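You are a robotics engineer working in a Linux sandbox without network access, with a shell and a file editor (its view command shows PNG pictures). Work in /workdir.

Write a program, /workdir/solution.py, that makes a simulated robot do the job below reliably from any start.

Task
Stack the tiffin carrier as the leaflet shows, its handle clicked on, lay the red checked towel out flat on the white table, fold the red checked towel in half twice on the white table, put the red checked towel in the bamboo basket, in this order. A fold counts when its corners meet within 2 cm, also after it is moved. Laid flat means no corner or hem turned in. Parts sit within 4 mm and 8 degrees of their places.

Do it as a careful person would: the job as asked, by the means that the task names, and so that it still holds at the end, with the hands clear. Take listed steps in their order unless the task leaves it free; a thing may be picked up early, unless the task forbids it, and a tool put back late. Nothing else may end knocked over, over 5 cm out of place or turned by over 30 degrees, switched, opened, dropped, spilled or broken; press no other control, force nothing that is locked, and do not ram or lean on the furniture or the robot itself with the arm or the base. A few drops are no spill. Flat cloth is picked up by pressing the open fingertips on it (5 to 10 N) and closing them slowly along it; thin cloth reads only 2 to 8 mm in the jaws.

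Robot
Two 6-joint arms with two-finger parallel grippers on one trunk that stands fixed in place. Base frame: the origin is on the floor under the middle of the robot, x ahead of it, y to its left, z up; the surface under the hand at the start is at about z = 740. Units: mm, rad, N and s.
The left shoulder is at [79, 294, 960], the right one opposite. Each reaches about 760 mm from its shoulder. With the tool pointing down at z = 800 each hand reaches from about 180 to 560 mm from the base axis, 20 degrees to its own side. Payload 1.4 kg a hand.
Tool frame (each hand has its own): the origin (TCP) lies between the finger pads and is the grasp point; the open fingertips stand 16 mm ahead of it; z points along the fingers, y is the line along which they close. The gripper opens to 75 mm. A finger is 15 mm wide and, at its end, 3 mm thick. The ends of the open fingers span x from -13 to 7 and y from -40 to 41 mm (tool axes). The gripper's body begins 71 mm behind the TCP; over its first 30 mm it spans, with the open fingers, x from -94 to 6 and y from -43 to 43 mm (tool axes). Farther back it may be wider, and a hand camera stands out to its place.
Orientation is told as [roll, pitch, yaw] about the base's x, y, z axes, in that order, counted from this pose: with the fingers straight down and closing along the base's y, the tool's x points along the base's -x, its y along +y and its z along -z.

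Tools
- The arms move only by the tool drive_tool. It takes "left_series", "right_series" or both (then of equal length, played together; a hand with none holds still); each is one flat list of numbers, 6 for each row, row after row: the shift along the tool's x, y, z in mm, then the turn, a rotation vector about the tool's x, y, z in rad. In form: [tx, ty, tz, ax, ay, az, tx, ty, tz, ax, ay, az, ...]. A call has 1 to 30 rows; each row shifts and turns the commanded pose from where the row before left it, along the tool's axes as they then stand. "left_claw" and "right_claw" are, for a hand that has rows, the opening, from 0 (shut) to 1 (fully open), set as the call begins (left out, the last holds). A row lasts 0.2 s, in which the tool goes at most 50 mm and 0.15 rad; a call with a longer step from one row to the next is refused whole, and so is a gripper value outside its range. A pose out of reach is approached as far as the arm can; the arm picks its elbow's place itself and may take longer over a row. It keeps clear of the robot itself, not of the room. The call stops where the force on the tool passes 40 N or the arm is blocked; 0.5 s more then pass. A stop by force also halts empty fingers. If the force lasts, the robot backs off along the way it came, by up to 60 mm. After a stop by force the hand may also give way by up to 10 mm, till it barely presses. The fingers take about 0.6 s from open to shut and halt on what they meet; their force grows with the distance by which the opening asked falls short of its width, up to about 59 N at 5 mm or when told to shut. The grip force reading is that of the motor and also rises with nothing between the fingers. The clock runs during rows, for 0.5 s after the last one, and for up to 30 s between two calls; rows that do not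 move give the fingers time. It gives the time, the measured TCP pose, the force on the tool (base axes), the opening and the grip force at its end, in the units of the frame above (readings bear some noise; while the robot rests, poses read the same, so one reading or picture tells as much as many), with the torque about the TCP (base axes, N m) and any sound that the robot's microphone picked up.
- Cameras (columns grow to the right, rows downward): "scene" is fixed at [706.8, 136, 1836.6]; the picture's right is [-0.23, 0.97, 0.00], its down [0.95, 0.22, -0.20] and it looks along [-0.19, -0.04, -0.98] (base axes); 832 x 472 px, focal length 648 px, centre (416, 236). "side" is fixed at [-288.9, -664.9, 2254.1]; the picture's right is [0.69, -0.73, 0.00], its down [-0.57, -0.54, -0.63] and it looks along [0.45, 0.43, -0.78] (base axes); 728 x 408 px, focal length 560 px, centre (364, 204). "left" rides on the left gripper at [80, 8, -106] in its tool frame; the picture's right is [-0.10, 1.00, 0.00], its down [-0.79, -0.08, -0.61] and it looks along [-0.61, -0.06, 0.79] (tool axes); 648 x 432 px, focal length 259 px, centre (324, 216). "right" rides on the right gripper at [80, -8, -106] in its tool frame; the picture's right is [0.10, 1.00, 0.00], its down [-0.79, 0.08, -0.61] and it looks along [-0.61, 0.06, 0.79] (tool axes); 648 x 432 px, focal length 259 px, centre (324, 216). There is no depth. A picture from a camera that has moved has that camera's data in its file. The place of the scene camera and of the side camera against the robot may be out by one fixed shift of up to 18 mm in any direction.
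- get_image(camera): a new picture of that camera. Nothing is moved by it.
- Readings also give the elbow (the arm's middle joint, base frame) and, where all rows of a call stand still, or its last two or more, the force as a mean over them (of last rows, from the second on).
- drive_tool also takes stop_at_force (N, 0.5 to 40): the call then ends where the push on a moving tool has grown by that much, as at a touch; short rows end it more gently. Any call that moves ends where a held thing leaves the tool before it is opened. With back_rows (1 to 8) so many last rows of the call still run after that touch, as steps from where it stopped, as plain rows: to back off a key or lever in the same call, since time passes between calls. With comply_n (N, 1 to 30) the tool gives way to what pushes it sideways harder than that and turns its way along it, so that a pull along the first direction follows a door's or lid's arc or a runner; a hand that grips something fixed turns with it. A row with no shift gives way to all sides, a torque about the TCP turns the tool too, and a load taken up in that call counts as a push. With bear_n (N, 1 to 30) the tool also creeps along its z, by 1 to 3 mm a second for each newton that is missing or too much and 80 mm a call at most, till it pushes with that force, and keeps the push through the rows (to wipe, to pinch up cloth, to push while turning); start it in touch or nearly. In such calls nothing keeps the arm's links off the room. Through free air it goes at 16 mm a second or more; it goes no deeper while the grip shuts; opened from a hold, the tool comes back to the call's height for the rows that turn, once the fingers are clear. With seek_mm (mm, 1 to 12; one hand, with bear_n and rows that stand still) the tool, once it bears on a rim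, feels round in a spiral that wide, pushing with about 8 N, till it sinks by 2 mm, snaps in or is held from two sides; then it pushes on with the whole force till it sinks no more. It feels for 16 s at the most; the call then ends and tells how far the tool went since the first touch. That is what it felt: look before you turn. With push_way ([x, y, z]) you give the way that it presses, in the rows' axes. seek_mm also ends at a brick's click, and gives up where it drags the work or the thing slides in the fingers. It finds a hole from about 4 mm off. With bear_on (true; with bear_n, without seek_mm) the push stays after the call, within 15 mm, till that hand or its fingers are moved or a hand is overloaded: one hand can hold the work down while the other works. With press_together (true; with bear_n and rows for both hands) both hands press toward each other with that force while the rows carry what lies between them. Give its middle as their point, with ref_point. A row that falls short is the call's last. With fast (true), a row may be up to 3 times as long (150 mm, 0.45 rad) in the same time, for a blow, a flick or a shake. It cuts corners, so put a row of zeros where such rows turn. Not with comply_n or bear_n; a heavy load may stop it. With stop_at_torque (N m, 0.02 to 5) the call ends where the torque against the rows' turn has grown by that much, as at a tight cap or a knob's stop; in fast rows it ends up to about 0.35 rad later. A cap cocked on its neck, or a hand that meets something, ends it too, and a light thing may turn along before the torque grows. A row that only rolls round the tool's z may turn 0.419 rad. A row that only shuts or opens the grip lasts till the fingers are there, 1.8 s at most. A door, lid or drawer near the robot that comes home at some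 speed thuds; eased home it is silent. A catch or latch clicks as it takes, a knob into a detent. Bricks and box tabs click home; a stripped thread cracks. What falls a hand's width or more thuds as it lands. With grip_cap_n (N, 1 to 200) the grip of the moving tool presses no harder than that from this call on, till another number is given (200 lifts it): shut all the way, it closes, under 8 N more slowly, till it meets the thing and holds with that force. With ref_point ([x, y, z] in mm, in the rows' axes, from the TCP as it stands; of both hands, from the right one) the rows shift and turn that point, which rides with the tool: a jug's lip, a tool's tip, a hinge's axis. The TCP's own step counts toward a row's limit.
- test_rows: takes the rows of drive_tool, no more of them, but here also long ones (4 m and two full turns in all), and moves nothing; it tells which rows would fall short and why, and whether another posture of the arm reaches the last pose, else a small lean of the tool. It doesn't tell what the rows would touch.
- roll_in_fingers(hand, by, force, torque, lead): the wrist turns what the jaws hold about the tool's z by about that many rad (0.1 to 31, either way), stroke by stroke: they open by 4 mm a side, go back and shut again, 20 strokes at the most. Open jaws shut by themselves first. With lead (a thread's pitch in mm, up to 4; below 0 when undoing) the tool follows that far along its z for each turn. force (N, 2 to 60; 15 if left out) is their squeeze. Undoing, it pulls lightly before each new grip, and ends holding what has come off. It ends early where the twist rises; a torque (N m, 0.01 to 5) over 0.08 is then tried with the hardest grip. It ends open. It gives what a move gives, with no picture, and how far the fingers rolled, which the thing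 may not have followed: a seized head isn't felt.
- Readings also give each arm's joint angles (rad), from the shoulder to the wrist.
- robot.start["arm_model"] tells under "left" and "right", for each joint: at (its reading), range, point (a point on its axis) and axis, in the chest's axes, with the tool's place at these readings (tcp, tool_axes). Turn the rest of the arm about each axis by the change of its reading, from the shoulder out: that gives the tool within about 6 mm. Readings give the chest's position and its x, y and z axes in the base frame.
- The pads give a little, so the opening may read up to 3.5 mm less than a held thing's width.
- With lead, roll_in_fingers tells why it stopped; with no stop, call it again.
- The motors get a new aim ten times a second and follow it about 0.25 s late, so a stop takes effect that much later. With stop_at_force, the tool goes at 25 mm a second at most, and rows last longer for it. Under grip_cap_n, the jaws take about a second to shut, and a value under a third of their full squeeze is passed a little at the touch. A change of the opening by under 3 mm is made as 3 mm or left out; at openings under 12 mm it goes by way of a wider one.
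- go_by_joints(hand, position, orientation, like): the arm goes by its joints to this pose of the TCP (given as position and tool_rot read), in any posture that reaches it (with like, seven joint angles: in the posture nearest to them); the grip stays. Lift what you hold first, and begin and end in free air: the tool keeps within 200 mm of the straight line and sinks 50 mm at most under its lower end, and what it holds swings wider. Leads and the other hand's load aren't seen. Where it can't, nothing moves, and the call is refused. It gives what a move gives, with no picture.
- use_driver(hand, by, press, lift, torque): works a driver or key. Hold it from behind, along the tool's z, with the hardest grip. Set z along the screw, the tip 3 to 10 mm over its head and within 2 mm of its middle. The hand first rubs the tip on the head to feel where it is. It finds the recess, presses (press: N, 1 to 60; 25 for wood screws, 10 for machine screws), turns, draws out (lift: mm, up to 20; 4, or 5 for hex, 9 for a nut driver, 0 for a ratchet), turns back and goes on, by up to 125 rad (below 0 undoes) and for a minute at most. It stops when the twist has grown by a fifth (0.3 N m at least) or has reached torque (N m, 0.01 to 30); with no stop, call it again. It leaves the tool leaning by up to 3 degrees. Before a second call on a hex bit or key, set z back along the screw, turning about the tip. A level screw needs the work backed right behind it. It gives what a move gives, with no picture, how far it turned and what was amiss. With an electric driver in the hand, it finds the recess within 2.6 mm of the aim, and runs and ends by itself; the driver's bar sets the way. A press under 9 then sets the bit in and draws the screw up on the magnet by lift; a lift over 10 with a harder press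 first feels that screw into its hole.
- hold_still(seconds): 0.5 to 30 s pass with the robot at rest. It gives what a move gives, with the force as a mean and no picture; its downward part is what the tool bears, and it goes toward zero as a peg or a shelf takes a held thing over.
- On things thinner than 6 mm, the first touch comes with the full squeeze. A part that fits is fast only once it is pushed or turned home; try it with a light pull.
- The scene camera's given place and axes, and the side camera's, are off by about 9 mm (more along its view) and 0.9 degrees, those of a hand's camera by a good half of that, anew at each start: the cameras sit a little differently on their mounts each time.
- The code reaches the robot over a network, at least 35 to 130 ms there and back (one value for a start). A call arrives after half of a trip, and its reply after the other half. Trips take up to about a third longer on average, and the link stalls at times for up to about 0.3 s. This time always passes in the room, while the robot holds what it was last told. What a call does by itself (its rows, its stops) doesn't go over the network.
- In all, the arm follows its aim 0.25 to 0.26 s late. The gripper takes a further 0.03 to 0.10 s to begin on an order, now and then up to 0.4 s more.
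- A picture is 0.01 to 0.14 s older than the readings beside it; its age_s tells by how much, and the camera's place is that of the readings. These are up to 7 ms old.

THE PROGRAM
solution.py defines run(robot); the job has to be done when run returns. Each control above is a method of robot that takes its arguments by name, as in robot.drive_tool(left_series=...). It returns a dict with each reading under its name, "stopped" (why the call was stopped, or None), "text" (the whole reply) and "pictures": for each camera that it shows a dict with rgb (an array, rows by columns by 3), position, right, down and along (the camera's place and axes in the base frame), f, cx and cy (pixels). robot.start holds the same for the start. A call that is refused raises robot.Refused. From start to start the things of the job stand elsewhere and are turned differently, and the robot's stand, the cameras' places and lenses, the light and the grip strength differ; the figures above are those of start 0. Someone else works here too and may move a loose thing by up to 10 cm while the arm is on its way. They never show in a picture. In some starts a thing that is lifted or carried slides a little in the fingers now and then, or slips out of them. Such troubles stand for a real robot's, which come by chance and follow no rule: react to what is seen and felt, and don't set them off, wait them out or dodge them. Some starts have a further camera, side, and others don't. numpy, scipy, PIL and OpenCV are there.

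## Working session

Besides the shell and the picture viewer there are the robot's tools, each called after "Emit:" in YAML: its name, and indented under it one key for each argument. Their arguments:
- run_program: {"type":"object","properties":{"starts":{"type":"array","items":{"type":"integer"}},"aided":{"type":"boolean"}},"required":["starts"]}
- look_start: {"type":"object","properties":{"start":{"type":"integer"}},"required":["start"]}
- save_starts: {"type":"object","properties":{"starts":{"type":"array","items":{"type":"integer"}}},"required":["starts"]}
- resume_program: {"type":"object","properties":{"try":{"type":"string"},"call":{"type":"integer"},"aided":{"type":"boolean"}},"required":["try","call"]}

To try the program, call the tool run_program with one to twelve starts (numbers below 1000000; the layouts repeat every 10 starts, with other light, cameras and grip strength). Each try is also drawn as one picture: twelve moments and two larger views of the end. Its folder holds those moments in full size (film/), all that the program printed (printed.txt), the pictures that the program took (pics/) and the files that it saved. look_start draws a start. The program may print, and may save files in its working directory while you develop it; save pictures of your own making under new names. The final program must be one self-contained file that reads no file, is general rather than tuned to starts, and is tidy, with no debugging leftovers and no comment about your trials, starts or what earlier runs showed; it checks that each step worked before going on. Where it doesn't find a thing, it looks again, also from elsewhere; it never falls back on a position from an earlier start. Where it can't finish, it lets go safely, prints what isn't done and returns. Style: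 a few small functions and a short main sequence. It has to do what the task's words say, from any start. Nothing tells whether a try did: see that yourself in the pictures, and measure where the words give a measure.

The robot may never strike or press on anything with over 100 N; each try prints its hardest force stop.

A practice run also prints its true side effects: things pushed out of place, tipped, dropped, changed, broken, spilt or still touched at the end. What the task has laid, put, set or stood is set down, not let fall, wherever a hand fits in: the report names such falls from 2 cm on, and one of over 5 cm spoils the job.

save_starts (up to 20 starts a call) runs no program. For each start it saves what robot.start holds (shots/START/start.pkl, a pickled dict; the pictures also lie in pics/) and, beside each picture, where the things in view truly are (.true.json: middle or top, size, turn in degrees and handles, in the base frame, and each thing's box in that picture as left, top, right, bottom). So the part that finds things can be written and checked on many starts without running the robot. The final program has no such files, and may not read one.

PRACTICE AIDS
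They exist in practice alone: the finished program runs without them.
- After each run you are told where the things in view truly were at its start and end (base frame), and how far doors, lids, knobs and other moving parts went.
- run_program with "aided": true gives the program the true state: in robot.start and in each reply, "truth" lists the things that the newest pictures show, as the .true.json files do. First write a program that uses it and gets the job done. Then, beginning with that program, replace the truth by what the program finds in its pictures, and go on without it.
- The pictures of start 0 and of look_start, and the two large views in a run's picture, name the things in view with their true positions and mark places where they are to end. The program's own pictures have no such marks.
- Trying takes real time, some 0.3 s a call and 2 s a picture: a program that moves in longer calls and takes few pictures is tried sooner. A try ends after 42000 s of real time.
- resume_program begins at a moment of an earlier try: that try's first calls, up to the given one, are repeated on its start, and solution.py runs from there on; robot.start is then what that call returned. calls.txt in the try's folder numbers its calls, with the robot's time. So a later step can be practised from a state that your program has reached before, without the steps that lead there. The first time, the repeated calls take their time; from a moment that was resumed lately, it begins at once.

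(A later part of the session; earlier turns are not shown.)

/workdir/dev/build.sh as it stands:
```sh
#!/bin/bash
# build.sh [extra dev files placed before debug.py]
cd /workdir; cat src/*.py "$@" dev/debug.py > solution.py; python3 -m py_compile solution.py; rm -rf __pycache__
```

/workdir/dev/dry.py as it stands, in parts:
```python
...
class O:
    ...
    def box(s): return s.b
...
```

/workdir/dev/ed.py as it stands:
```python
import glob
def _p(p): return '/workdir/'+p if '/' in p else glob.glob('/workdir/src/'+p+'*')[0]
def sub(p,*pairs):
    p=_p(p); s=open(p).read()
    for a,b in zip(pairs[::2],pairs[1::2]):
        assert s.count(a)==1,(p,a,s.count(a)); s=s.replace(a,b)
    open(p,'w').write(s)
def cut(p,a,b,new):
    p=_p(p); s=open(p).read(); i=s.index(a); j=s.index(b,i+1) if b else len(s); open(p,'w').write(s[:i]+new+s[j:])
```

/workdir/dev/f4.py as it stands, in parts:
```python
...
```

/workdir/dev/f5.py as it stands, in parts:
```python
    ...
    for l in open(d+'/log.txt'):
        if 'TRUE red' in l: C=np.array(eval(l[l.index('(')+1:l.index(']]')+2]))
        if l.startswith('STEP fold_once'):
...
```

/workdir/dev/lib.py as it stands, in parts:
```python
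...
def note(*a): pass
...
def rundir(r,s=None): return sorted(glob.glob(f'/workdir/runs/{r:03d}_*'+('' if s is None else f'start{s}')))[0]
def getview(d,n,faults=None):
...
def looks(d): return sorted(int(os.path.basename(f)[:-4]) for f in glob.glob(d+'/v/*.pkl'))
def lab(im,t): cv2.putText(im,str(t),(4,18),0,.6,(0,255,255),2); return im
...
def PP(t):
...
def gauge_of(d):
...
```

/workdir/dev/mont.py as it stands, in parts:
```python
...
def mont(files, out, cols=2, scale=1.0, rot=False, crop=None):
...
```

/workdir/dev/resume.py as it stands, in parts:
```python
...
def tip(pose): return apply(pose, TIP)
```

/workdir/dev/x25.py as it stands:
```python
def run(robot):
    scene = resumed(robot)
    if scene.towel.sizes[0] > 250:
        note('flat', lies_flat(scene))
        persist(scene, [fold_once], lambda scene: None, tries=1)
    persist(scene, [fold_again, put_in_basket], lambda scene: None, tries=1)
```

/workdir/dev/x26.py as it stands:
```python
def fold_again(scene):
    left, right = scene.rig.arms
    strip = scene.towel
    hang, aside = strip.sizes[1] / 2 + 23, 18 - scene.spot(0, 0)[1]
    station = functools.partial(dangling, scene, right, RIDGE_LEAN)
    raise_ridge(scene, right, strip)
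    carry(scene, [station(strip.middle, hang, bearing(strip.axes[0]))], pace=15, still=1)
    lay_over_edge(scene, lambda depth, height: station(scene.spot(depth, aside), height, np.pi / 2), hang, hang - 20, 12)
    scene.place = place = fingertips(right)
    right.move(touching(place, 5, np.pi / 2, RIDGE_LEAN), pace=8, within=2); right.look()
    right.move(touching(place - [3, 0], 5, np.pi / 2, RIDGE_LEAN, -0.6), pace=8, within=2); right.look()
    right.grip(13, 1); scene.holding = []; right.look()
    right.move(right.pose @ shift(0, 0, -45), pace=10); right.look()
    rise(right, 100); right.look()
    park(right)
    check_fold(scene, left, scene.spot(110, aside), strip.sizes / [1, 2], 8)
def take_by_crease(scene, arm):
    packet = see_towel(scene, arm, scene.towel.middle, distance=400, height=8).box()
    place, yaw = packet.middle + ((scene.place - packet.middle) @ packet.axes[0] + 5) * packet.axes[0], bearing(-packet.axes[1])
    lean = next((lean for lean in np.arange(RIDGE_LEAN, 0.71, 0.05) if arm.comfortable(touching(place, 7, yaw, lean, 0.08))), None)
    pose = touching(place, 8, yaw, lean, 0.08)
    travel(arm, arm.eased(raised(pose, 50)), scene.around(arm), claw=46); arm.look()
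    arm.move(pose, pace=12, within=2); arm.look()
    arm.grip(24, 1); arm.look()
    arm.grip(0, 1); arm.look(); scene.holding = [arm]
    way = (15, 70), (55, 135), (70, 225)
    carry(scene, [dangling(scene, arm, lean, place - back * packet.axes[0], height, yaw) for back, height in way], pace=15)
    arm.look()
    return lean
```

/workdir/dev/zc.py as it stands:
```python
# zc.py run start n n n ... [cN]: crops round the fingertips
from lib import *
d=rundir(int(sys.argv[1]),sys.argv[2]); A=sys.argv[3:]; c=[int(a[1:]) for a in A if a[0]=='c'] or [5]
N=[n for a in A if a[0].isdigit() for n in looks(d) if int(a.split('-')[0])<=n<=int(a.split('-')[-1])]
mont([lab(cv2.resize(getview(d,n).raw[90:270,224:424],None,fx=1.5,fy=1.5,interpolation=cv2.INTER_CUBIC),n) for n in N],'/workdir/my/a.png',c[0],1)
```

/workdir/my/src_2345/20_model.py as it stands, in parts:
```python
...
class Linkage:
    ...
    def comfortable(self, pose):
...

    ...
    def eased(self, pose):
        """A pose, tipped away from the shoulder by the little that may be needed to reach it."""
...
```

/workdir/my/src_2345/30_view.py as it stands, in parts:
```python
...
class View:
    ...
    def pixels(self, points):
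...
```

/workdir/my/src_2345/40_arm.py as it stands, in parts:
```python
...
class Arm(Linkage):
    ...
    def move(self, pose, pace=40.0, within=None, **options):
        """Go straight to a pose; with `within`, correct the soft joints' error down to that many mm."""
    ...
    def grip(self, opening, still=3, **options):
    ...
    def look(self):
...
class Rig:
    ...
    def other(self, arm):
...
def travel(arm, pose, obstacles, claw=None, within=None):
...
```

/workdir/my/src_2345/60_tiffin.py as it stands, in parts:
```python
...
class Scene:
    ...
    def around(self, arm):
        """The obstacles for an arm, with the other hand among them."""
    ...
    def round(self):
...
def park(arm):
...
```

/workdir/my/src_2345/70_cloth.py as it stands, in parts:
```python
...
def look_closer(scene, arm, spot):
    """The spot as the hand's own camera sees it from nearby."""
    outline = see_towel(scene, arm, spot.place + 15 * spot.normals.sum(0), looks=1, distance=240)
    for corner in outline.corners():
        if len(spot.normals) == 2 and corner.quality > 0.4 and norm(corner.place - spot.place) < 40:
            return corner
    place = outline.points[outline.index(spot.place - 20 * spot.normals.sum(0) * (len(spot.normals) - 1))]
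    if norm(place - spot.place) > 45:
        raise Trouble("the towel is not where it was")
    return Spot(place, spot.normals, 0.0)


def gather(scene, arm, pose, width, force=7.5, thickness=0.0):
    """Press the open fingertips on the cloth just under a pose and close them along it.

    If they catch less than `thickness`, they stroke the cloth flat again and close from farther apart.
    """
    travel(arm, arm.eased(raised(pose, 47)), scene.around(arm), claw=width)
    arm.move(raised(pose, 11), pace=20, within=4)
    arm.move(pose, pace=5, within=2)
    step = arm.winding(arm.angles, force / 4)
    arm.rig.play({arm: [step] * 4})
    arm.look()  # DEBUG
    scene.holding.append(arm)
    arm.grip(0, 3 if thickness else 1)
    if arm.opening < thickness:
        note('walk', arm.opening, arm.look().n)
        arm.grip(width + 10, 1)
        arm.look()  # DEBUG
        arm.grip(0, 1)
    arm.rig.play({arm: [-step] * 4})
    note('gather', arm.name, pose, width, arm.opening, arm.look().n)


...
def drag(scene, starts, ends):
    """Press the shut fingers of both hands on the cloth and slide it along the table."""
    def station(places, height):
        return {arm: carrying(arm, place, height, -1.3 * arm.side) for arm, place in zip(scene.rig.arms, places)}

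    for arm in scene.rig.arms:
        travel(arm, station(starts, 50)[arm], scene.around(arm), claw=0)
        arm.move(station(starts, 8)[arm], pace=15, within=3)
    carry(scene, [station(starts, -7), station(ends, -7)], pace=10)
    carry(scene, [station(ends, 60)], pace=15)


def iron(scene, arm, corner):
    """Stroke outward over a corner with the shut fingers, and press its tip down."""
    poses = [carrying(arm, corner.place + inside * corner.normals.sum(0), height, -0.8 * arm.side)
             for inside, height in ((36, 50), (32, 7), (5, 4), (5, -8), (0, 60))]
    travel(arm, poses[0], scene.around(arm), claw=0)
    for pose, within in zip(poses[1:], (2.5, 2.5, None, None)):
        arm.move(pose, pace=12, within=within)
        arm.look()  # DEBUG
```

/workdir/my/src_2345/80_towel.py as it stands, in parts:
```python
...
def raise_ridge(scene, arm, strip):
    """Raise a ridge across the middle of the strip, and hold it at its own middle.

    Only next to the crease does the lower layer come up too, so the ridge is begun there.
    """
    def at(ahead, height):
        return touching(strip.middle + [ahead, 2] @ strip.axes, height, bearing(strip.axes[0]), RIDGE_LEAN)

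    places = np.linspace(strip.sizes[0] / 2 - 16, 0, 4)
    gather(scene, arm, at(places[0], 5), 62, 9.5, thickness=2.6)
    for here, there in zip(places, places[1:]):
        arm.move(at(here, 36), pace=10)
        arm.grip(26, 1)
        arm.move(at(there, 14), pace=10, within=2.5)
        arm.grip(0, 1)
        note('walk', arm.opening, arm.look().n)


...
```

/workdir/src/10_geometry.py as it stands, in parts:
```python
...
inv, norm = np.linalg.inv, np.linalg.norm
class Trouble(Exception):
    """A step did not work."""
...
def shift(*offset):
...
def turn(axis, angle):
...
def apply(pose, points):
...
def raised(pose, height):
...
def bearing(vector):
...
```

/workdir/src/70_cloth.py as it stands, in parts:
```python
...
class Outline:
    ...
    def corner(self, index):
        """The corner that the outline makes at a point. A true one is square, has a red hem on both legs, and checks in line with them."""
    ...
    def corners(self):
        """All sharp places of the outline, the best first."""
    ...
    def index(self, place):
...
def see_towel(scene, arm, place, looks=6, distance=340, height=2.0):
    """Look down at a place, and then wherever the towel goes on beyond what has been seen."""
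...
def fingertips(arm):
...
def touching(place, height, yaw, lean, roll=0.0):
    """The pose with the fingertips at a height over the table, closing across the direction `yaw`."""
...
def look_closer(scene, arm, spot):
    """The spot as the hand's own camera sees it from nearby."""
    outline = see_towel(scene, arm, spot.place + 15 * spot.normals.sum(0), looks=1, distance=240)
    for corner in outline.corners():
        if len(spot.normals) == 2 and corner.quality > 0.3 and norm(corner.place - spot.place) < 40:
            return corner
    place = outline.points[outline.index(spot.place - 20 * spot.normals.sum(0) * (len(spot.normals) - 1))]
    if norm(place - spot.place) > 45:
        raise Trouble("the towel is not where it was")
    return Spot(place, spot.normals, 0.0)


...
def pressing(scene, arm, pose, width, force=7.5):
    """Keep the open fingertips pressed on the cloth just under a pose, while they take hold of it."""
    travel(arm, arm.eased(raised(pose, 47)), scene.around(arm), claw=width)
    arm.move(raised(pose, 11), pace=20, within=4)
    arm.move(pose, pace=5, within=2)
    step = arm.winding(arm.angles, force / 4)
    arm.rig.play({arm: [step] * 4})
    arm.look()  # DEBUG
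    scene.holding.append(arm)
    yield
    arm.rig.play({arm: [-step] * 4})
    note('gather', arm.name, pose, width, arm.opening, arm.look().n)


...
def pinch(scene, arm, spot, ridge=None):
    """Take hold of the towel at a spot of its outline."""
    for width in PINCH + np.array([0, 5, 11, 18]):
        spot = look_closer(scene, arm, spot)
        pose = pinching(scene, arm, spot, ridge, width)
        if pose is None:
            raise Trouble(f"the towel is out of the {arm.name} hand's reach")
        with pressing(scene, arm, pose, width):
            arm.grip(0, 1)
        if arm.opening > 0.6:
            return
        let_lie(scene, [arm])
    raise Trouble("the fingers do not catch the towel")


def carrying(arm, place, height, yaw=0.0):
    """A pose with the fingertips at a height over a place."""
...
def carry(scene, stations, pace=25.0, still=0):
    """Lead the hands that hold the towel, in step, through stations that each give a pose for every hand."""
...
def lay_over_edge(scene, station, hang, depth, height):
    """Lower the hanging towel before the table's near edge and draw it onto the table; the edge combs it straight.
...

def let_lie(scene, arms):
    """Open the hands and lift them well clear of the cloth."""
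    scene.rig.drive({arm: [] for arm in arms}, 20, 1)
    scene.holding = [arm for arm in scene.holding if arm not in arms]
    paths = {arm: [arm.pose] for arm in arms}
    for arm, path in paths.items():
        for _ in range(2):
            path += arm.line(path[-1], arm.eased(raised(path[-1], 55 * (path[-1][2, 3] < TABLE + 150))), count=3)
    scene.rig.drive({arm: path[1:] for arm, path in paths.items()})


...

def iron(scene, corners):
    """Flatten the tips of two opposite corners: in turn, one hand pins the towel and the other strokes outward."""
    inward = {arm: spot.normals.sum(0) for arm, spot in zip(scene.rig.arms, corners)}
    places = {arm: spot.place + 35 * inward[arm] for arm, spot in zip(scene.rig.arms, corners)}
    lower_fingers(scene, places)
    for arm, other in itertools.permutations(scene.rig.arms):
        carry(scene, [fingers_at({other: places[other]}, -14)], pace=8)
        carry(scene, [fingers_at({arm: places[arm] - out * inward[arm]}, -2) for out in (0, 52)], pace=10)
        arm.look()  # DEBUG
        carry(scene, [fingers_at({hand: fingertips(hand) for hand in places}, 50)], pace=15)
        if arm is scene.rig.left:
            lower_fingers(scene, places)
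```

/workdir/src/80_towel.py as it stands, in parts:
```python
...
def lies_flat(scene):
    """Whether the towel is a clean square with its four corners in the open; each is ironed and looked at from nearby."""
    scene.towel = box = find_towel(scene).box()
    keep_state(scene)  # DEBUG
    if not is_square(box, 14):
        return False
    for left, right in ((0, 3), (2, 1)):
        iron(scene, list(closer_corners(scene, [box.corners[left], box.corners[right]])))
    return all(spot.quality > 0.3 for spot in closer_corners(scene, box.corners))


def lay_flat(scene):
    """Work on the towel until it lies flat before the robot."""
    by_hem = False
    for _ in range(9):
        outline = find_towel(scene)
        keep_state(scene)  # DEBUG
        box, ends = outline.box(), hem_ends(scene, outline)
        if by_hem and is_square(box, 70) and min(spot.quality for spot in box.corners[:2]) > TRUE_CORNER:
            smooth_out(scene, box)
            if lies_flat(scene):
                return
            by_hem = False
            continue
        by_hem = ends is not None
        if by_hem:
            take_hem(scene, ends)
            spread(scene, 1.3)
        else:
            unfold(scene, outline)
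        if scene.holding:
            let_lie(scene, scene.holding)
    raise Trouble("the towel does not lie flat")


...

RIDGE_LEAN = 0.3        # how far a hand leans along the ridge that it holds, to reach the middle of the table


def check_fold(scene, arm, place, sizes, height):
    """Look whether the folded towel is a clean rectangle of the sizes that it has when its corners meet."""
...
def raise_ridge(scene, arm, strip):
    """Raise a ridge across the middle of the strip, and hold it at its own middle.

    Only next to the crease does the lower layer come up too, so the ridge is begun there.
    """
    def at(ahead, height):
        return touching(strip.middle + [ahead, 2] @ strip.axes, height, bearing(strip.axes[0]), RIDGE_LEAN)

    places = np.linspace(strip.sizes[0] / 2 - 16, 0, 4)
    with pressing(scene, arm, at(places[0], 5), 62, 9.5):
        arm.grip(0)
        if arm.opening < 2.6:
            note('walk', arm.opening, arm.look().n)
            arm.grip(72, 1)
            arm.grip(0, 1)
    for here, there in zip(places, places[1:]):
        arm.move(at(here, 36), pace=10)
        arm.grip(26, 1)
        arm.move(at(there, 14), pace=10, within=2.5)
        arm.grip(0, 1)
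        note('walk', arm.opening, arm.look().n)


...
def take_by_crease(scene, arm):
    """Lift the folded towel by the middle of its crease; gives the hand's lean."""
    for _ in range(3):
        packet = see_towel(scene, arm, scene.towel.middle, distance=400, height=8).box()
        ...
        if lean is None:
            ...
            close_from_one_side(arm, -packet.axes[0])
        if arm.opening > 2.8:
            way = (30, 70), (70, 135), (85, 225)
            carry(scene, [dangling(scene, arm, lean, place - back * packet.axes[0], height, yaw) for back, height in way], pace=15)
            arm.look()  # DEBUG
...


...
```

View /workdir/my/a.png

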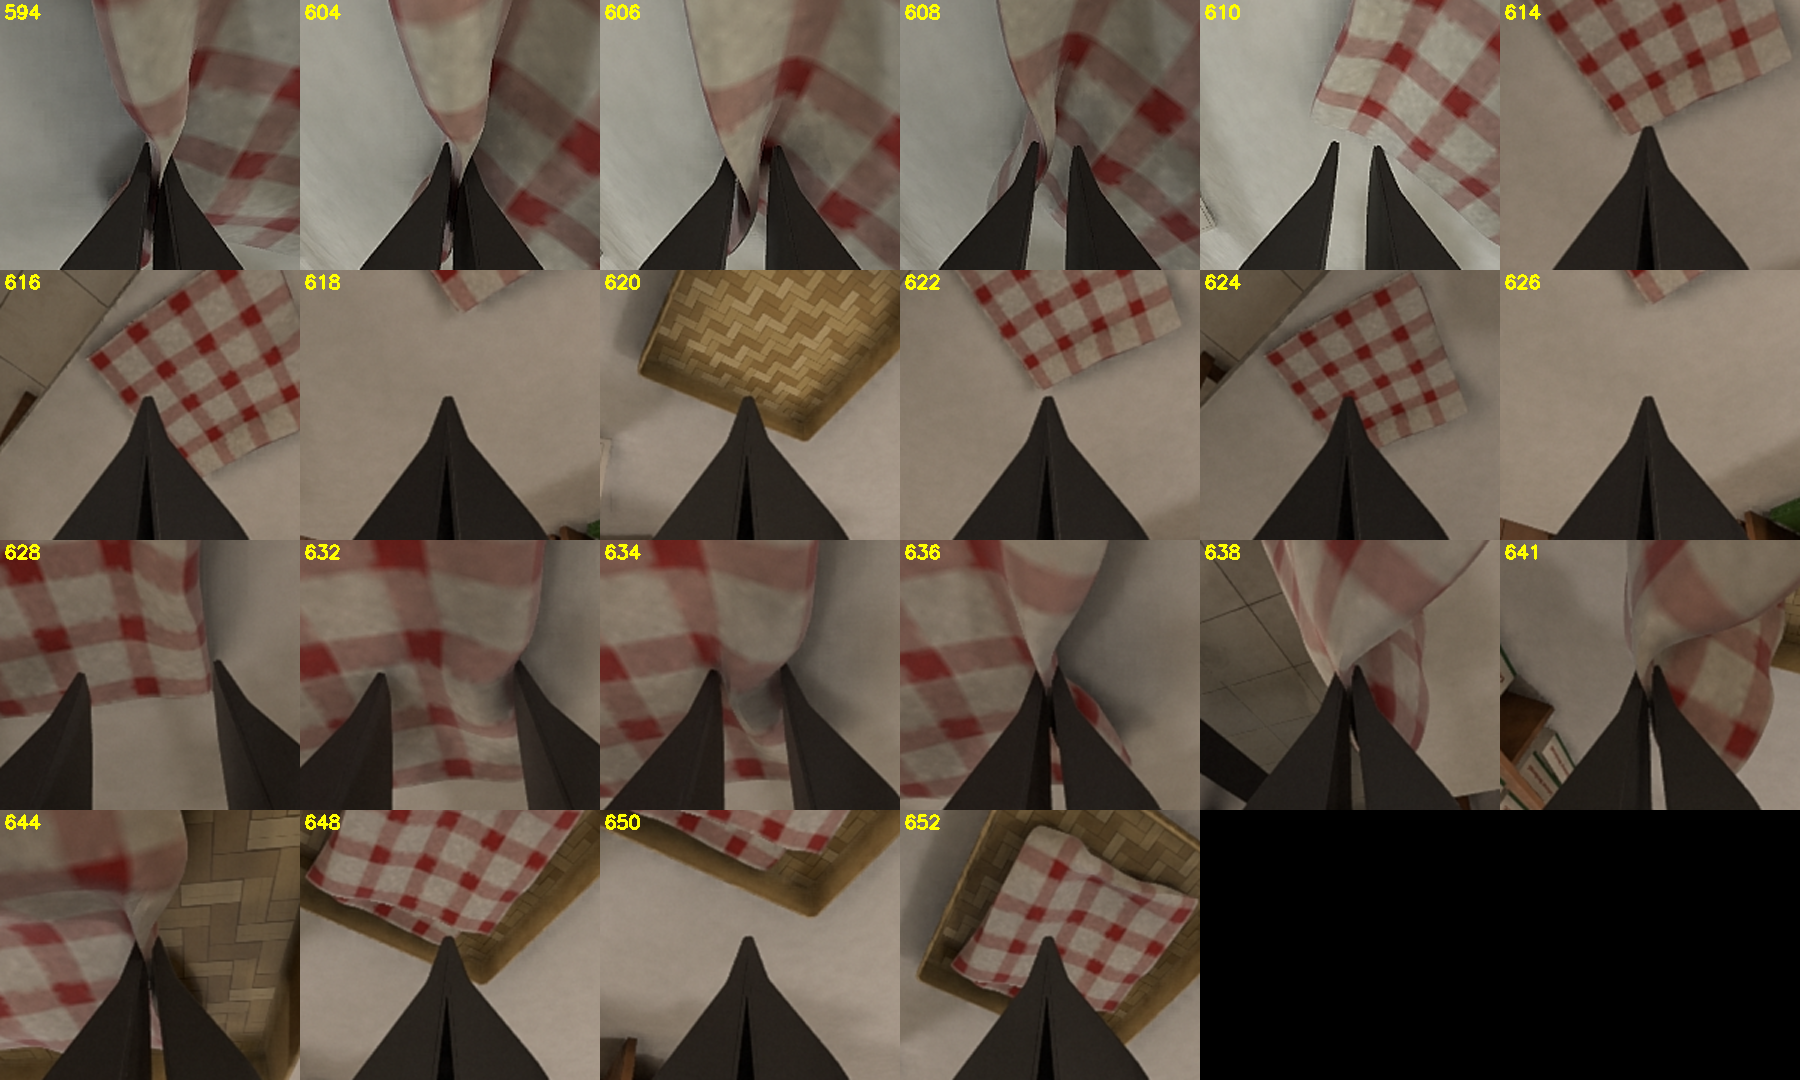

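```bash
cd /workdir/dev && cat > e.py <<'E'
from ed import *
sub('dev/x26.py','((scene.place - packet.middle) @ packet.axes[0] + 5)','(packet.sizes[0] / 2 - 19)','claw=46','claw=62','touching(place, 8, yaw, lean, 0.08)','touching(place, 11, yaw, lean, 0.08)',
'RIDGE_LEAN), pace=8, within=2)','RIDGE_LEAN), pace=8, within=3)','5, np.pi / 2, RIDGE_LEAN, -0.6), pace=8, within=2)','7, np.pi / 2, RIDGE_LEAN, -0.45), pace=8)',
'    arm.move(pose, pace=12, within=2); arm.look()','    arm.move(raised(pose, 8), pace=15, within=4); arm.move(pose, pace=5, within=2); arm.look()')
E
python3 e.py; ./build.sh dev/resume.py dev/x26.py dev/x25.py
```

```text
(no output)
```

Emit:
resume_program:
  try: "042_start65"
  call: 554
  aided: true

```text
start 65: the program ran to its end; ended at 900 s after 81 calls; force stops 0; side effects: none; picture: runs/047_start65/film.png
truly, at the start (base frame, mm): tiffin frame middle [416.0, 352.0, 831.0], turned -90.0 degrees; rice tier middle [466.0, 29.0, 766.0], turned 1.0 degrees; rendang tier middle [439.0, 195.0, 766.0], turned 175.0 degrees; green bean tier middle [569.0, 353.0, 766.0], turned -97.0 degrees; tiffin lid middle [642.0, 22.0, 753.0], turned 119.0 degrees; tiffin handle middle [580.0, 185.0, 749.0], turned -99.0 degrees; red checked towel middle [466.0, -245.0, 760.0], its own corners [[522.0, -164.0, 751.0], [500.0, -269.0, 741.0], [382.0, -347.0, 741.0], [472.0, -179.0, 741.0]], 20% lying open; white table top [737.0, 340.0, 740.0], turned -90.0 degrees; towel basket top [479.0, 593.0, 744.0], turned -92.0 degrees
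truly, at the end (base frame, mm): tiffin frame middle [416.0, 351.0, 831.0], turned -90.0 degrees; rice tier middle [415.0, 350.0, 770.0], turned 90.0 degrees; rendang tier middle [415.0, 350.0, 816.0], turned -89.0 degrees; green bean tier middle [415.0, 350.0, 862.0], turned -89.0 degrees; tiffin lid middle [417.0, 352.0, 895.0], turned 114.0 degrees; tiffin handle middle [416.0, 351.0, 923.0], turned 91.0 degrees; red checked towel middle [500.0, 591.0, 751.0], its own corners [[583.0, 671.0, 754.0], [579.0, 653.0, 745.0], [581.0, 669.0, 745.0], [586.0, 660.0, 746.0]], 26% lying open; white table top [737.0, 340.0, 740.0], turned -90.0 degrees; towel basket top [479.0, 593.0, 744.0], turned -92.0 degrees; bamboo basket middle [479.0, 593.0, 757.0], turned -92.0 degrees
```

```bash
cd /workdir/dev; python3 f4.py 47 65 584 704 | cut -c1-150; cat > nl.sh <<'E'
#!/bin/bash
# nl.sh RUN START first last: looks that are not part of maps
python3 - "$@" <<'P'
import sys,glob
L=open(glob.glob('/workdir/runs/%03d_start%s/log.txt'%(int(sys.argv[1]),sys.argv[2]))[0]).read().split('\n')
T=[n for l in L if l.startswith(('towel','close')) for n in l.split()[1].split(',')]
print(*[n for n in (l.split()[1] for l in L if l.startswith('   look')) if n not in T and int(sys.argv[3])<=int(n)<=int(sys.argv[4])])
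P
E
chmod +x nl.sh; python3 zc.py 47 65 $(./nl.sh 47 65 594 700) c6
```

```text
584 r <470 24 743 y90 p-17 r-0> 3.5 [-58,-59,-52,-57] [134,115,124,132] [2,-3,-3,-3] D19 788
586 r <467 25 742 y97 p-15 r-27> 3.5 [-41,-44,-36,-41] [130,111,119,128] [4,-1,-1,-1] D19 784
588 r <469 27 743 y98 p-15 r-28> 13.2 [-42,-45,-37,-41] [134,114,122,132] [4,-2,-2,-2] D20 787
590 r <443 6 768 y97 p-14 r-25> 13.5 [-20,-25,-17,-20] [119,100,108,117] [-21,-27,-27,-27] D20 786
590 r <443 6 768 y97 p-14 r-25> 13.5 [-20,-25,-17,-20] [119,100,108,117] [-21,-27,-27,-27] D20 787
592 r <440 5 825 y97 p-14 r-25> 13.5 [-20,-24,-16,-20] [113,96,103,113] [-77,-84,-84,-83] D18 768
618 l <478 14 751 y-103 p-17 r5> 5.7 [77,75,70,77] [-132,-115,-125,-132] [-4,-11,-11,-10] D18 769
620 l <408 30 961 y-102 p-17 r-0> 5.4 [51,46,48,45] [4,49,34,14] [-153,-157,-161,-160] D45 977
620 l <408 30 961 y-102 p-17 r-0> 5.4 [49,45,47,45] [-3,46,30,5] [-152,-157,-161,-160] D48 977
622 l <437 579 965 y-1 p-17 r3> 3.2 [79,75,79,79] [-6,40,29,6] [-158,-160,-164,-164] D46 976
623 l <588 516 962 y95 p-15 r-27> 3.0 [69,53,64,64] [-33,13,12,-27] [-156,-166,-165,-164] D50 970
623 l <588 516 962 y95 p-15 r-27> 3.0 [69,52,63,64] [-32,11,10,-28] [-156,-167,-166,-164] D48 970
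625 l <619 572 949 y98 p-13 r-39> 3.0 [61,37,58,57] [-31,5,2,-32] [-157,-170,-167,-166] D45 957
626 l <423 587 762 y88 p-18 r-3> 3.0 [88,70,86,77] [-159,-154,-155,-161] [-7,-17,-17,-16] D21 778
628 l <418 585 759 y87 p-18 r-2> 20.0 [92,74,90,81] [-162,-158,-159,-166] [-5,-14,-14,-13] D20 778
629 l <411 583 857 y87 p-16 r-0> 20.0 [94,76,92,83] [-168,-165,-166,-172] [-104,-113,-113,-112] D20 778
```

View /workdir/my/a.png

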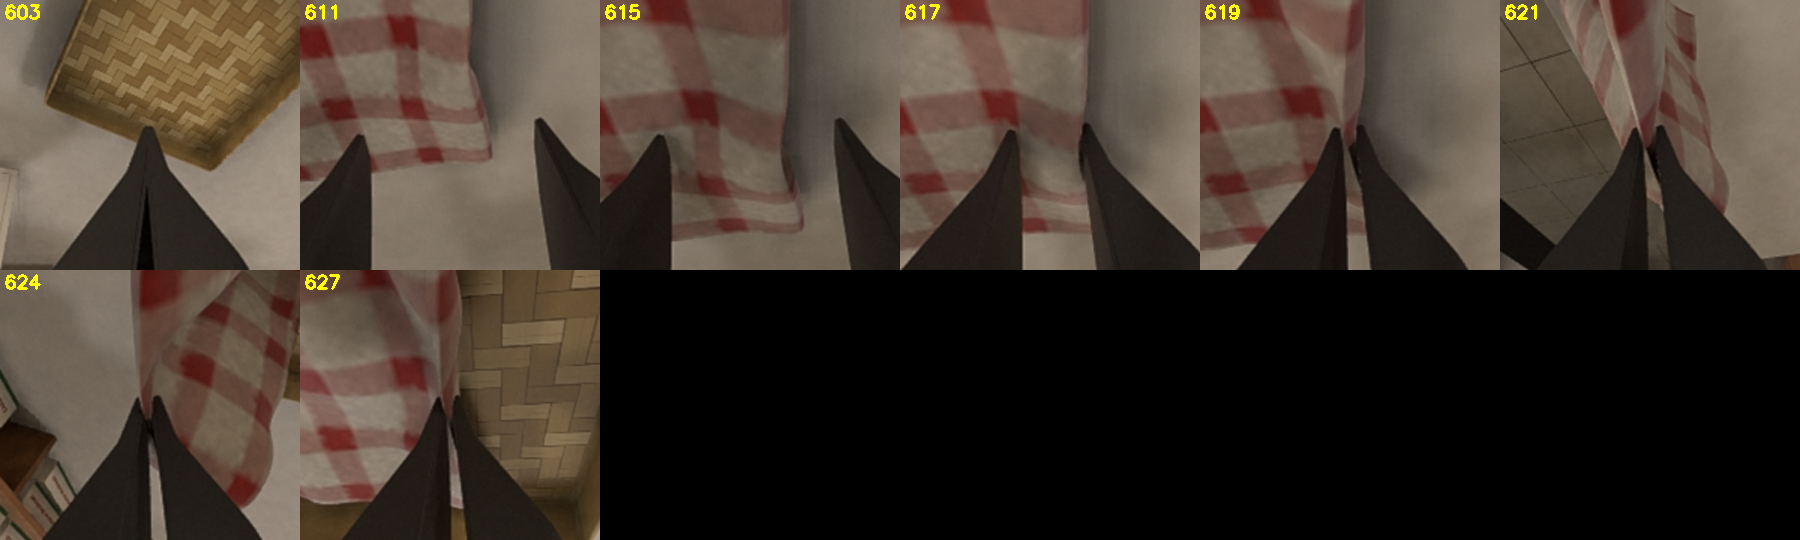

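```bash
cd /workdir/dev && cat > f4.py <<'E'
# f4.py run start first last : corners in the frame of the moving hand (along ridge, across, up) per call
from lib import *
d=rundir(int(sys.argv[1]),sys.argv[2]); a,b=map(int,sys.argv[3:5]); n=0; last=None
G=gauge_of([x for x in sorted(glob.glob('/workdir/runs/*_start'+sys.argv[2])) if '\nsurvey' in open(x+'/log.txt').read()][-1])
for l in open(d+'/log.txt'):
    if l.startswith('   . '): w=l.split(); n=int(w[1]); P=PP(l[l.index('<'):]); op=l.split('op ')[1].split()[0]; hd=re.sub(r'\.\d','',l[l.index('<'):l.index('>')+1])
    if 'TRUE red' in l and a<=n<=b:
        C=apply(inv(G),np.array(eval(l[l.index('(')+1:l.index(']]')+2]))); F=shift(P[:3,3])@turn('z',bearing(P[:2,1])-np.pi/2); L=apply(inv(F),C).round().astype(int)
        if last is None or abs(L-last[0]).max()>4 or abs(float(op)-last[1])>1:
            last=L,float(op); print(n,w[2],hd.replace(' | ',' '),op[:-1],' '.join(str(list(map(int,r))).replace(' ','') for r in L.T),'D%d'%cdist(C,C).max(),l.split(',')[-1][:3])
E
python3 f4.py 47 65 554 704 | cut -c1-150
```

```text
559 r <482 -42 737 y-0 p-16 r-0> 61.8 [-149,-145,-142,-143] [169,-164,-165,167] [6,8,4,3] D334 754
561 r <479 -45 737 y-0 p-16 r-0> 4.3 [-110,-121,-118,-108] [168,-157,-158,168] [6,8,4,3] D326 767
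562 r <483 -41 741 y-0 p-16 r-0> 4.1 [-117,-122,-119,-115] [167,-158,-158,167] [2,4,0,-1] D325 769
564 r <486 -40 768 y-0 p-17 r-0> 4.1 [-120,-118,-115,-118] [165,-155,-156,164] [-24,-23,-27,-28] D321 792
565 r <486 -40 769 y-0 p-16 r-0> 26.2 [-120,-116,-113,-118] [165,-157,-158,165] [-26,-24,-28,-28] D323 782
566 r <465 -41 755 y-0 p-17 r0> 26.2 [-101,-95,-92,-99] [166,-157,-157,166] [-11,-9,-13,-14] D323 780
567 r <466 -41 755 y-0 p-17 r0> 3.5 [-88,-95,-92,-88] [159,-158,-158,159] [-11,-9,-13,-14] D317 781
569 r <464 -41 774 y-0 p-16 r0> 3.5 [-85,-91,-88,-86] [158,-157,-157,158] [-29,-28,-32,-33] D315 799
570 r <463 -41 774 y-0 p-16 r0> 25.4 [-84,-91,-88,-85] [157,-158,-159,157] [-29,-28,-32,-33] D316 789
572 r <442 -39 756 y-0 p-17 r-0> 3.5 [-62,-70,-66,-62] [156,-155,-155,156] [-12,-10,-14,-15] D311 791
574 r <441 -40 773 y-0 p-17 r-0> 3.5 [-61,-66,-63,-61] [152,-152,-152,153] [-29,-28,-32,-33] D305 808
575 r <441 -40 774 y-0 p-17 r-0> 26.5 [-61,-66,-63,-61] [153,-153,-153,153] [-30,-28,-32,-34] D306 791
577 r <421 -41 753 y-0 p-16 r-0> 3.5 [-46,-47,-43,-45] [147,-150,-149,147] [-9,-7,-12,-12] D297 794
579 r <417 -41 929 y-0 p-17 r0> 3.5 [-44,-43,-38,-42] [13,-14,-7,4] [-155,-153,-158,-159] D27 968
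580 r <245 17 929 y89 p-16 r-0> 3.5 [-51,-49,-43,-42] [13,-22,-17,6] [-151,-150,-156,-158] D35 969
581 r <468 23 761 y90 p-18 r-0> 3.5 [-63,-64,-57,-62] [152,136,143,151] [-13,-20,-20,-19] D17 801
583 r <471 23 744 y90 p-17 r-0> 3.5 [-64,-64,-58,-63] [154,135,144,152] [1,-4,-4,-4] D19 787
586 r <467 25 742 y97 p-15 r-27> 3.5 [-64,-65,-58,-64] [142,123,132,140] [4,-1,-1,-1] D19 784
588 r <469 27 743 y98 p-15 r-28> 13.2 [-66,-66,-60,-65] [145,125,134,143] [4,-2,-2,-2] D20 787
590 r <443 6 768 y97 p-14 r-25> 13.5 [-39,-41,-34,-39] [135,115,124,133] [-21,-27,-27,-27] D20 786
592 r <440 5 825 y97 p-14 r-25> 13.5 [-37,-40,-32,-37] [129,112,120,129] [-77,-84,-84,-83] D18 768
618 l <478 14 751 y-103 p-17 r5> 5.7 [83,81,76,83] [-152,-135,-144,-152] [-4,-11,-11,-10] D18 769
620 l <408 30 961 y-102 p-17 r-0> 5.4 [61,56,57,55] [-13,32,17,-3] [-153,-157,-161,-160] D45 977
620 l <408 30 961 y-102 p-17 r-0> 5.4 [58,55,56,55] [-19,29,13,-12] [-152,-157,-161,-160] D48 977
622 l <437 579 965 y-1 p-17 r3> 3.2 [64,62,65,65] [-14,32,21,-2] [-158,-160,-164,-164] D46 976
623 l <588 516 962 y95 p-15 r-27> 3.0 [65,43,54,59] [-9,35,35,-4] [-156,-166,-165,-164] D50 970
625 l <619 572 949 y98 p-13 r-39> 3.0 [57,27,49,53] [-5,26,26,-7] [-157,-170,-167,-166] D45 957
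626 l <423 587 762 y88 p-18 r-3> 3.0 [83,65,81,72] [-144,-139,-140,-147] [-7,-17,-17,-16] D21 778
628 l <418 585 759 y87 p-18 r-2> 20.0 [86,68,84,75] [-148,-143,-145,-151] [-5,-14,-14,-13] D20 778
629 l <411 583 857 y87 p-16 r-0> 20.0 [87,69,85,76] [-155,-151,-153,-158] [-104,-113,-113,-112] D20 778
```

```bash
cd /workdir/dev && cat > t61.py <<'E'
# last smooth_out pinch of one hand: before / after closing, and the corner when flat
from lib import *
ims=[]
for a in sys.argv[2:]:
    s,h=a[:-1],dict(l='left',r='right')[a[-1]]
    d=rundir(int(sys.argv[1]),s); A,B=open(d+'/log.txt').read().split('STEP fold_once')[:2]; L=A.split('\n')
    g=[l for l in L if l.startswith('gather '+h)][-1]; n=int(g.split()[-1]); N=[k for k in looks(d) if k<=n][-2:]
    for k in N: ims.append(lab(cv2.resize(getview(d,k).raw[120:250,244:404],None,fx=1.5,fy=1.5,interpolation=cv2.INTER_CUBIC),a+':%d'%k))
    n=[int(l.split()[1]) for l in B.split('\n') if l.startswith('close')][3*(h=='left')]
    v=getview(d,n); C=np.array(v.truth['red checked towel']['own_corners']); i=(C[:,:2]@(-1,1 if h=='left' else -1)).argmax(); c=apply(inv(gauge_of(d)),C[i])
    ims.append(lab(cv2.resize(cv2.getRectSubPix(v.raw,(80,65),tuple(map(float,v.pixels(c)))),None,fx=3,fy=3,interpolation=cv2.INTER_CUBIC),'#%d z%d %s'%(i,c[2]-740,g.split()[-2])))
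mont(ims,'/workdir/my/a.png',6,1)
E
python3 t61.py 42 62l 61l 64l 65l 67l 66l 69l 69r 71r 71l
```

```text
(no output)
```

View /workdir/my/a.png

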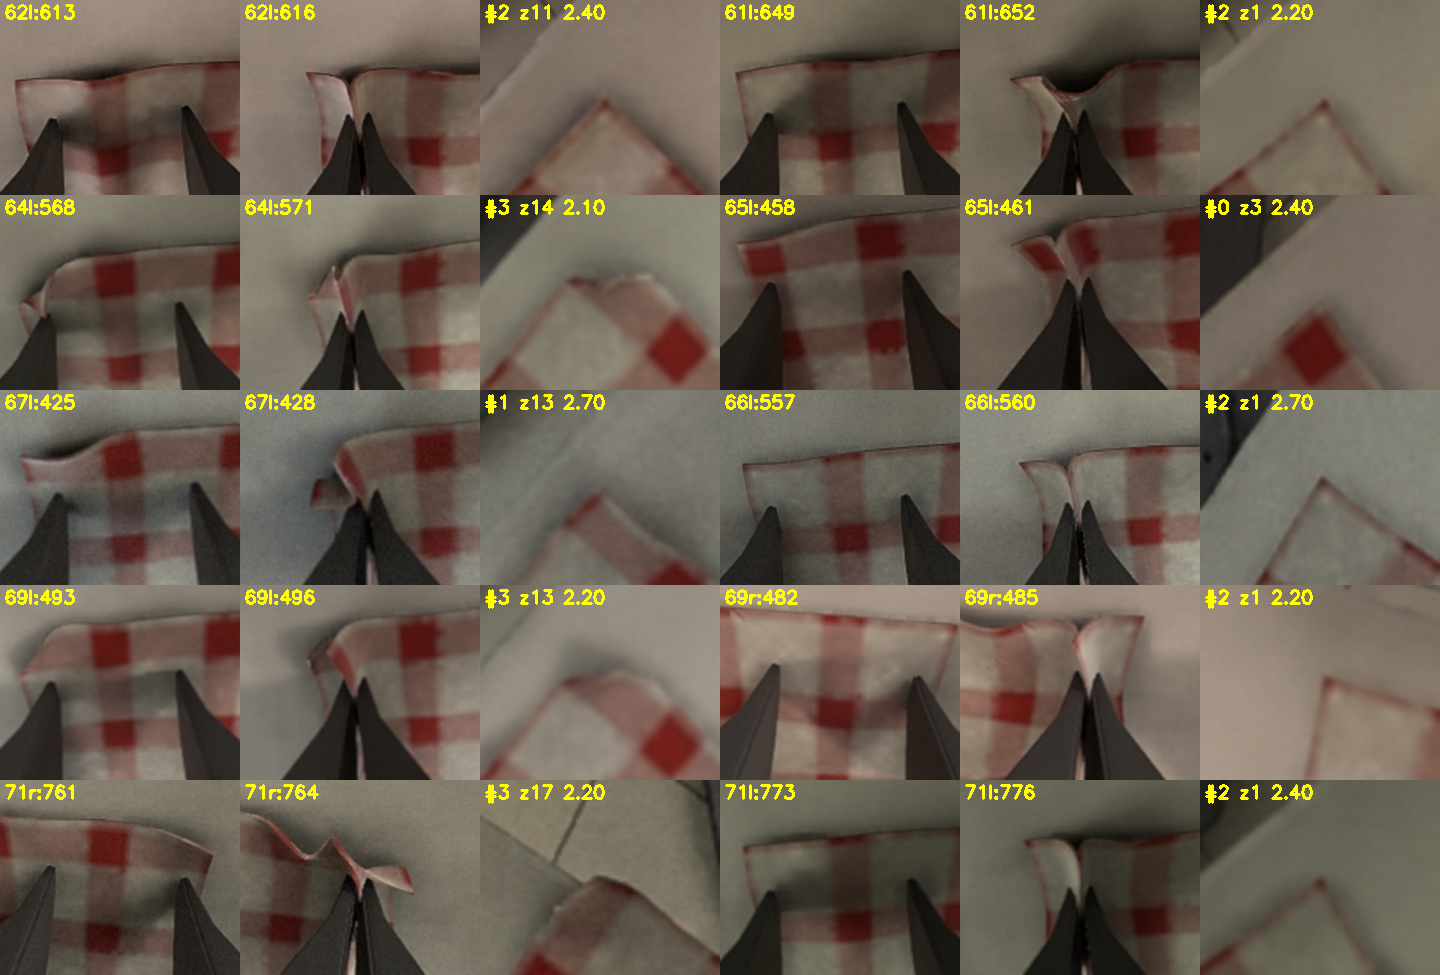

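```bash
cd /workdir/dev && cp ../my/src_2345/70_cloth.py ../src/70_cloth.py && cat > e.py <<'E'
from ed import *
sub('70_cloth','corner.quality > 0.4 and','corner.quality > 0.3 and')
cut('70_cloth','def iron(',None,'''def iron(scene, arm, corner):
    """Flatten a corner's tip if it stands up: the shut fingers pass outward just over the cloth, and press on the tip."""
    def at(inside, height):
        return carrying(arm, corner.place + inside * corner.normals.sum(0), height, -1.3 * arm.side)

    travel(arm, at(36, 45), scene.around(arm), claw=0)
    for inside, height in ((26, 9), (15, 7), (4, 6)):
        arm.move(at(inside, height), pace=12, within=2)
        arm.look()  # DEBUG
    arm.move(at(4, -8), pace=7)
    arm.look()  # DEBUG
    arm.move(at(0, 60), pace=20)


''')
cut('80_towel','    with pressing(scene, arm, at(places[0]','    for here, there','''    gather(scene, arm, at(places[0], 5), 62, 9.5, thickness=2.6)
''')
cut('80_towel','    for here, there','        arm.grip(0, 1)\n        note','''    for here, there, lift in zip(places, places[1:], (36, 40, 44)):
        arm.move(at(here, lift), pace=10)
        arm.grip(26, 1)
        arm.move(at(there, 13), pace=10, within=2.5)
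''')
cut('80_towel','    for left, right in ((0, 3)','def lay_flat','''    for arm in scene.rig.arms:
        park(scene.rig.other(arm))
        for spot in box.corners[arm is scene.rig.right::2]:
            iron(scene, arm, look_closer(scene, arm, spot))
            if look_closer(scene, arm, spot).quality == 0:
                return False
    return True


''')
sub('80_towel','''RIDGE_LEAN = 0.3        # how far a hand leans along the ridge that it holds, to reach the middle of the table
''','''RIDGE_LEAN = 0.35       # how far a hand leans along the ridge that it holds, to reach the middle of the table
RIDGE_SLOPE = 0.25      # how steeply a ridge rises toward the end at which it was begun
''')
cut('80_towel','def fold_again(','    park(right)\n    check_fold(scene, left','''def fold_again(scene):
    """Lift the strip by a ridge across its middle, so that it hangs in half, and lay it down between the two arms.

    The new crease is left bent up a little, so that the other hand can take it by both its faces.
    """
    left, right = scene.rig.arms
    strip, lean = scene.towel, RIDGE_LEAN - RIDGE_SLOPE
    hang, aside = strip.sizes[1] / 2 + 15, 18 - scene.spot(0, 0)[1]
    station = functools.partial(dangling, scene, right, lean)
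    raise_ridge(scene, right, strip)
    carry(scene, [station(strip.middle, hang, bearing(strip.axes[0]))], pace=15, still=1)
    right.look()  # DEBUG
    lay_over_edge(scene, lambda depth, height: station(scene.spot(depth, aside), height, np.pi / 2), hang, hang - 20, 12)
    right.move(touching(fingertips(right), 5, np.pi / 2, lean, -0.45), pace=8, within=3)
    right.look()  # DEBUG
    let_lie(scene, [right], 13)
''')
cut('80_towel','def take_by_crease(','        if arm.opening > 2.8','''def take_by_crease(scene, arm):
    """Lift the folded towel by the middle of its crease; gives the hand's lean."""
    for _ in range(3):
        packet = see_towel(scene, arm, scene.towel.middle, distance=400, height=8).box()
        place, yaw = packet.middle + (packet.sizes[0] / 2 - 21) * packet.axes[0], bearing(-packet.axes[1])
        lean = next((lean for lean in np.arange(0.2, 0.71, 0.05) if arm.comfortable(touching(place, 9, yaw, lean, 0.08))), None)
        if lean is None:
            raise Trouble("the folded towel is out of reach")
        straddle(scene, arm, touching(place, 9, yaw, lean, 0.08), 62)
        arm.look()  # DEBUG
        arm.grip(24, 1)
        arm.look()  # DEBUG
        arm.grip(0, 1)
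        note('took', arm.opening, arm.look().n)
''')
sub('80_towel','(30, 70), (70, 135), (85, 225)','(15, 70), (55, 135), (70, 225)')
sub('70_cloth','''def gather(scene''','''def straddle(scene, arm, pose, width):
    """Come down to a pose with the fingers open, to take hold of the cloth between them."""
    travel(arm, arm.eased(raised(pose, 47)), scene.around(arm), claw=width)
    arm.move(raised(pose, 11), pace=20, within=4)
    arm.move(pose, pace=5, within=2)
    scene.holding.append(arm)


def gather(scene''','''    """
    travel(arm, arm.eased(raised(pose, 47)), scene.around(arm), claw=width)
    arm.move(raised(pose, 11), pace=20, within=4)
    arm.move(pose, pace=5, within=2)
    step =''','''    """
    straddle(scene, arm, pose, width)
    step =''','''    arm.look()  # DEBUG
    scene.holding.append(arm)
''','''    arm.look()  # DEBUG
''','def let_lie(scene, arms):','def let_lie(scene, arms, width=20):','for arm in arms}, 20, 1)','for arm in arms}, width, 1)')
sub('80_towel','''    let_lie(scene, [right], 13)
''','''    right.grip(13, 1)
    right.move(right.pose @ shift(0, 0, -45), pace=10)
    let_lie(scene, [right])
''')
sub('70_cloth','def let_lie(scene, arms, width=20):','def let_lie(scene, arms):','for arm in arms}, width, 1)','for arm in arms}, 20, 1)')
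E
python3 e.py; python3 dry.py 2>&1 | cut -c1-200; ./build.sh dev/resume.py dev/x25.py
```

```text
20 330.0 [387. 261.] 177 253 374 421 460
21 330.0 [420. 300.] 176 251 372 419 458
22 330.0 [428. 251.] 177 253 375 422 461
13 330.0 [406. 300.] 176 251 372 419 459
24 280.0 [370. 300.] 176 250 370 418 455
25 330.0 [439. 398.] 176 250 370 417 454
16 230.0 [326. 352.] 176 251 368 416 454
27 330.0 [398. 264.] 177 253 374 421 459
28 330.0 [420. 350.] 176 251 371 418 458
29 330.0 [420. 250.] 177 253 374 421 459
```

Emit:
resume_program:
  try: "042_start69"
  call: 536
  aided: true

```text
start 69: the program ran to its end; ended at 1011 s after 231 calls; force stops 0; side effects: none; picture: runs/048_start69/film.png
truly, at the start (base frame, mm): tiffin frame middle [420.0, 250.0, 831.0], turned -90.0 degrees; rice tier middle [441.0, -83.0, 766.0], turned 21.0 degrees; rendang tier middle [404.0, 87.0, 766.0], turned 93.0 degrees; green bean tier middle [560.0, 250.0, 766.0], turned -90.0 degrees; tiffin lid middle [610.0, -94.0, 753.0], turned -95.0 degrees; tiffin handle middle [571.0, 71.0, 749.0], turned -92.0 degrees; red checked towel middle [569.0, -303.0, 762.0], its own corners [[670.0, -248.0, 750.0], [600.0, -325.0, 741.0], [478.0, -380.0, 741.0], [575.0, -252.0, 776.0]], 21% lying open; white table top [737.0, 240.0, 740.0], turned -90.0 degrees; towel basket top [465.0, 463.0, 744.0], turned -88.0 degrees; bamboo basket middle [465.0, 463.0, 757.0], turned -88.0 degrees
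truly, at the end (base frame, mm): tiffin frame middle [421.0, 252.0, 831.0], turned -91.0 degrees; rice tier middle [421.0, 253.0, 770.0], turned -90.0 degrees; rendang tier middle [421.0, 252.0, 816.0], turned -91.0 degrees; green bean tier middle [420.0, 252.0, 862.0], turned -91.0 degrees; tiffin lid middle [421.0, 253.0, 895.0], turned -80.0 degrees; tiffin handle middle [421.0, 252.0, 923.0], turned 89.0 degrees; red checked towel middle [477.0, 470.0, 752.0], its own corners [[547.0, 556.0, 745.0], [556.0, 555.0, 746.0], [547.0, 566.0, 748.0], [521.0, 531.0, 745.0]], 26% lying open; white table top [737.0, 240.0, 740.0], turned -90.0 degrees; towel basket top [465.0, 463.0, 744.0], turned -88.0 degrees; bamboo basket middle [465.0, 463.0, 757.0], turned -88.0 degrees
```

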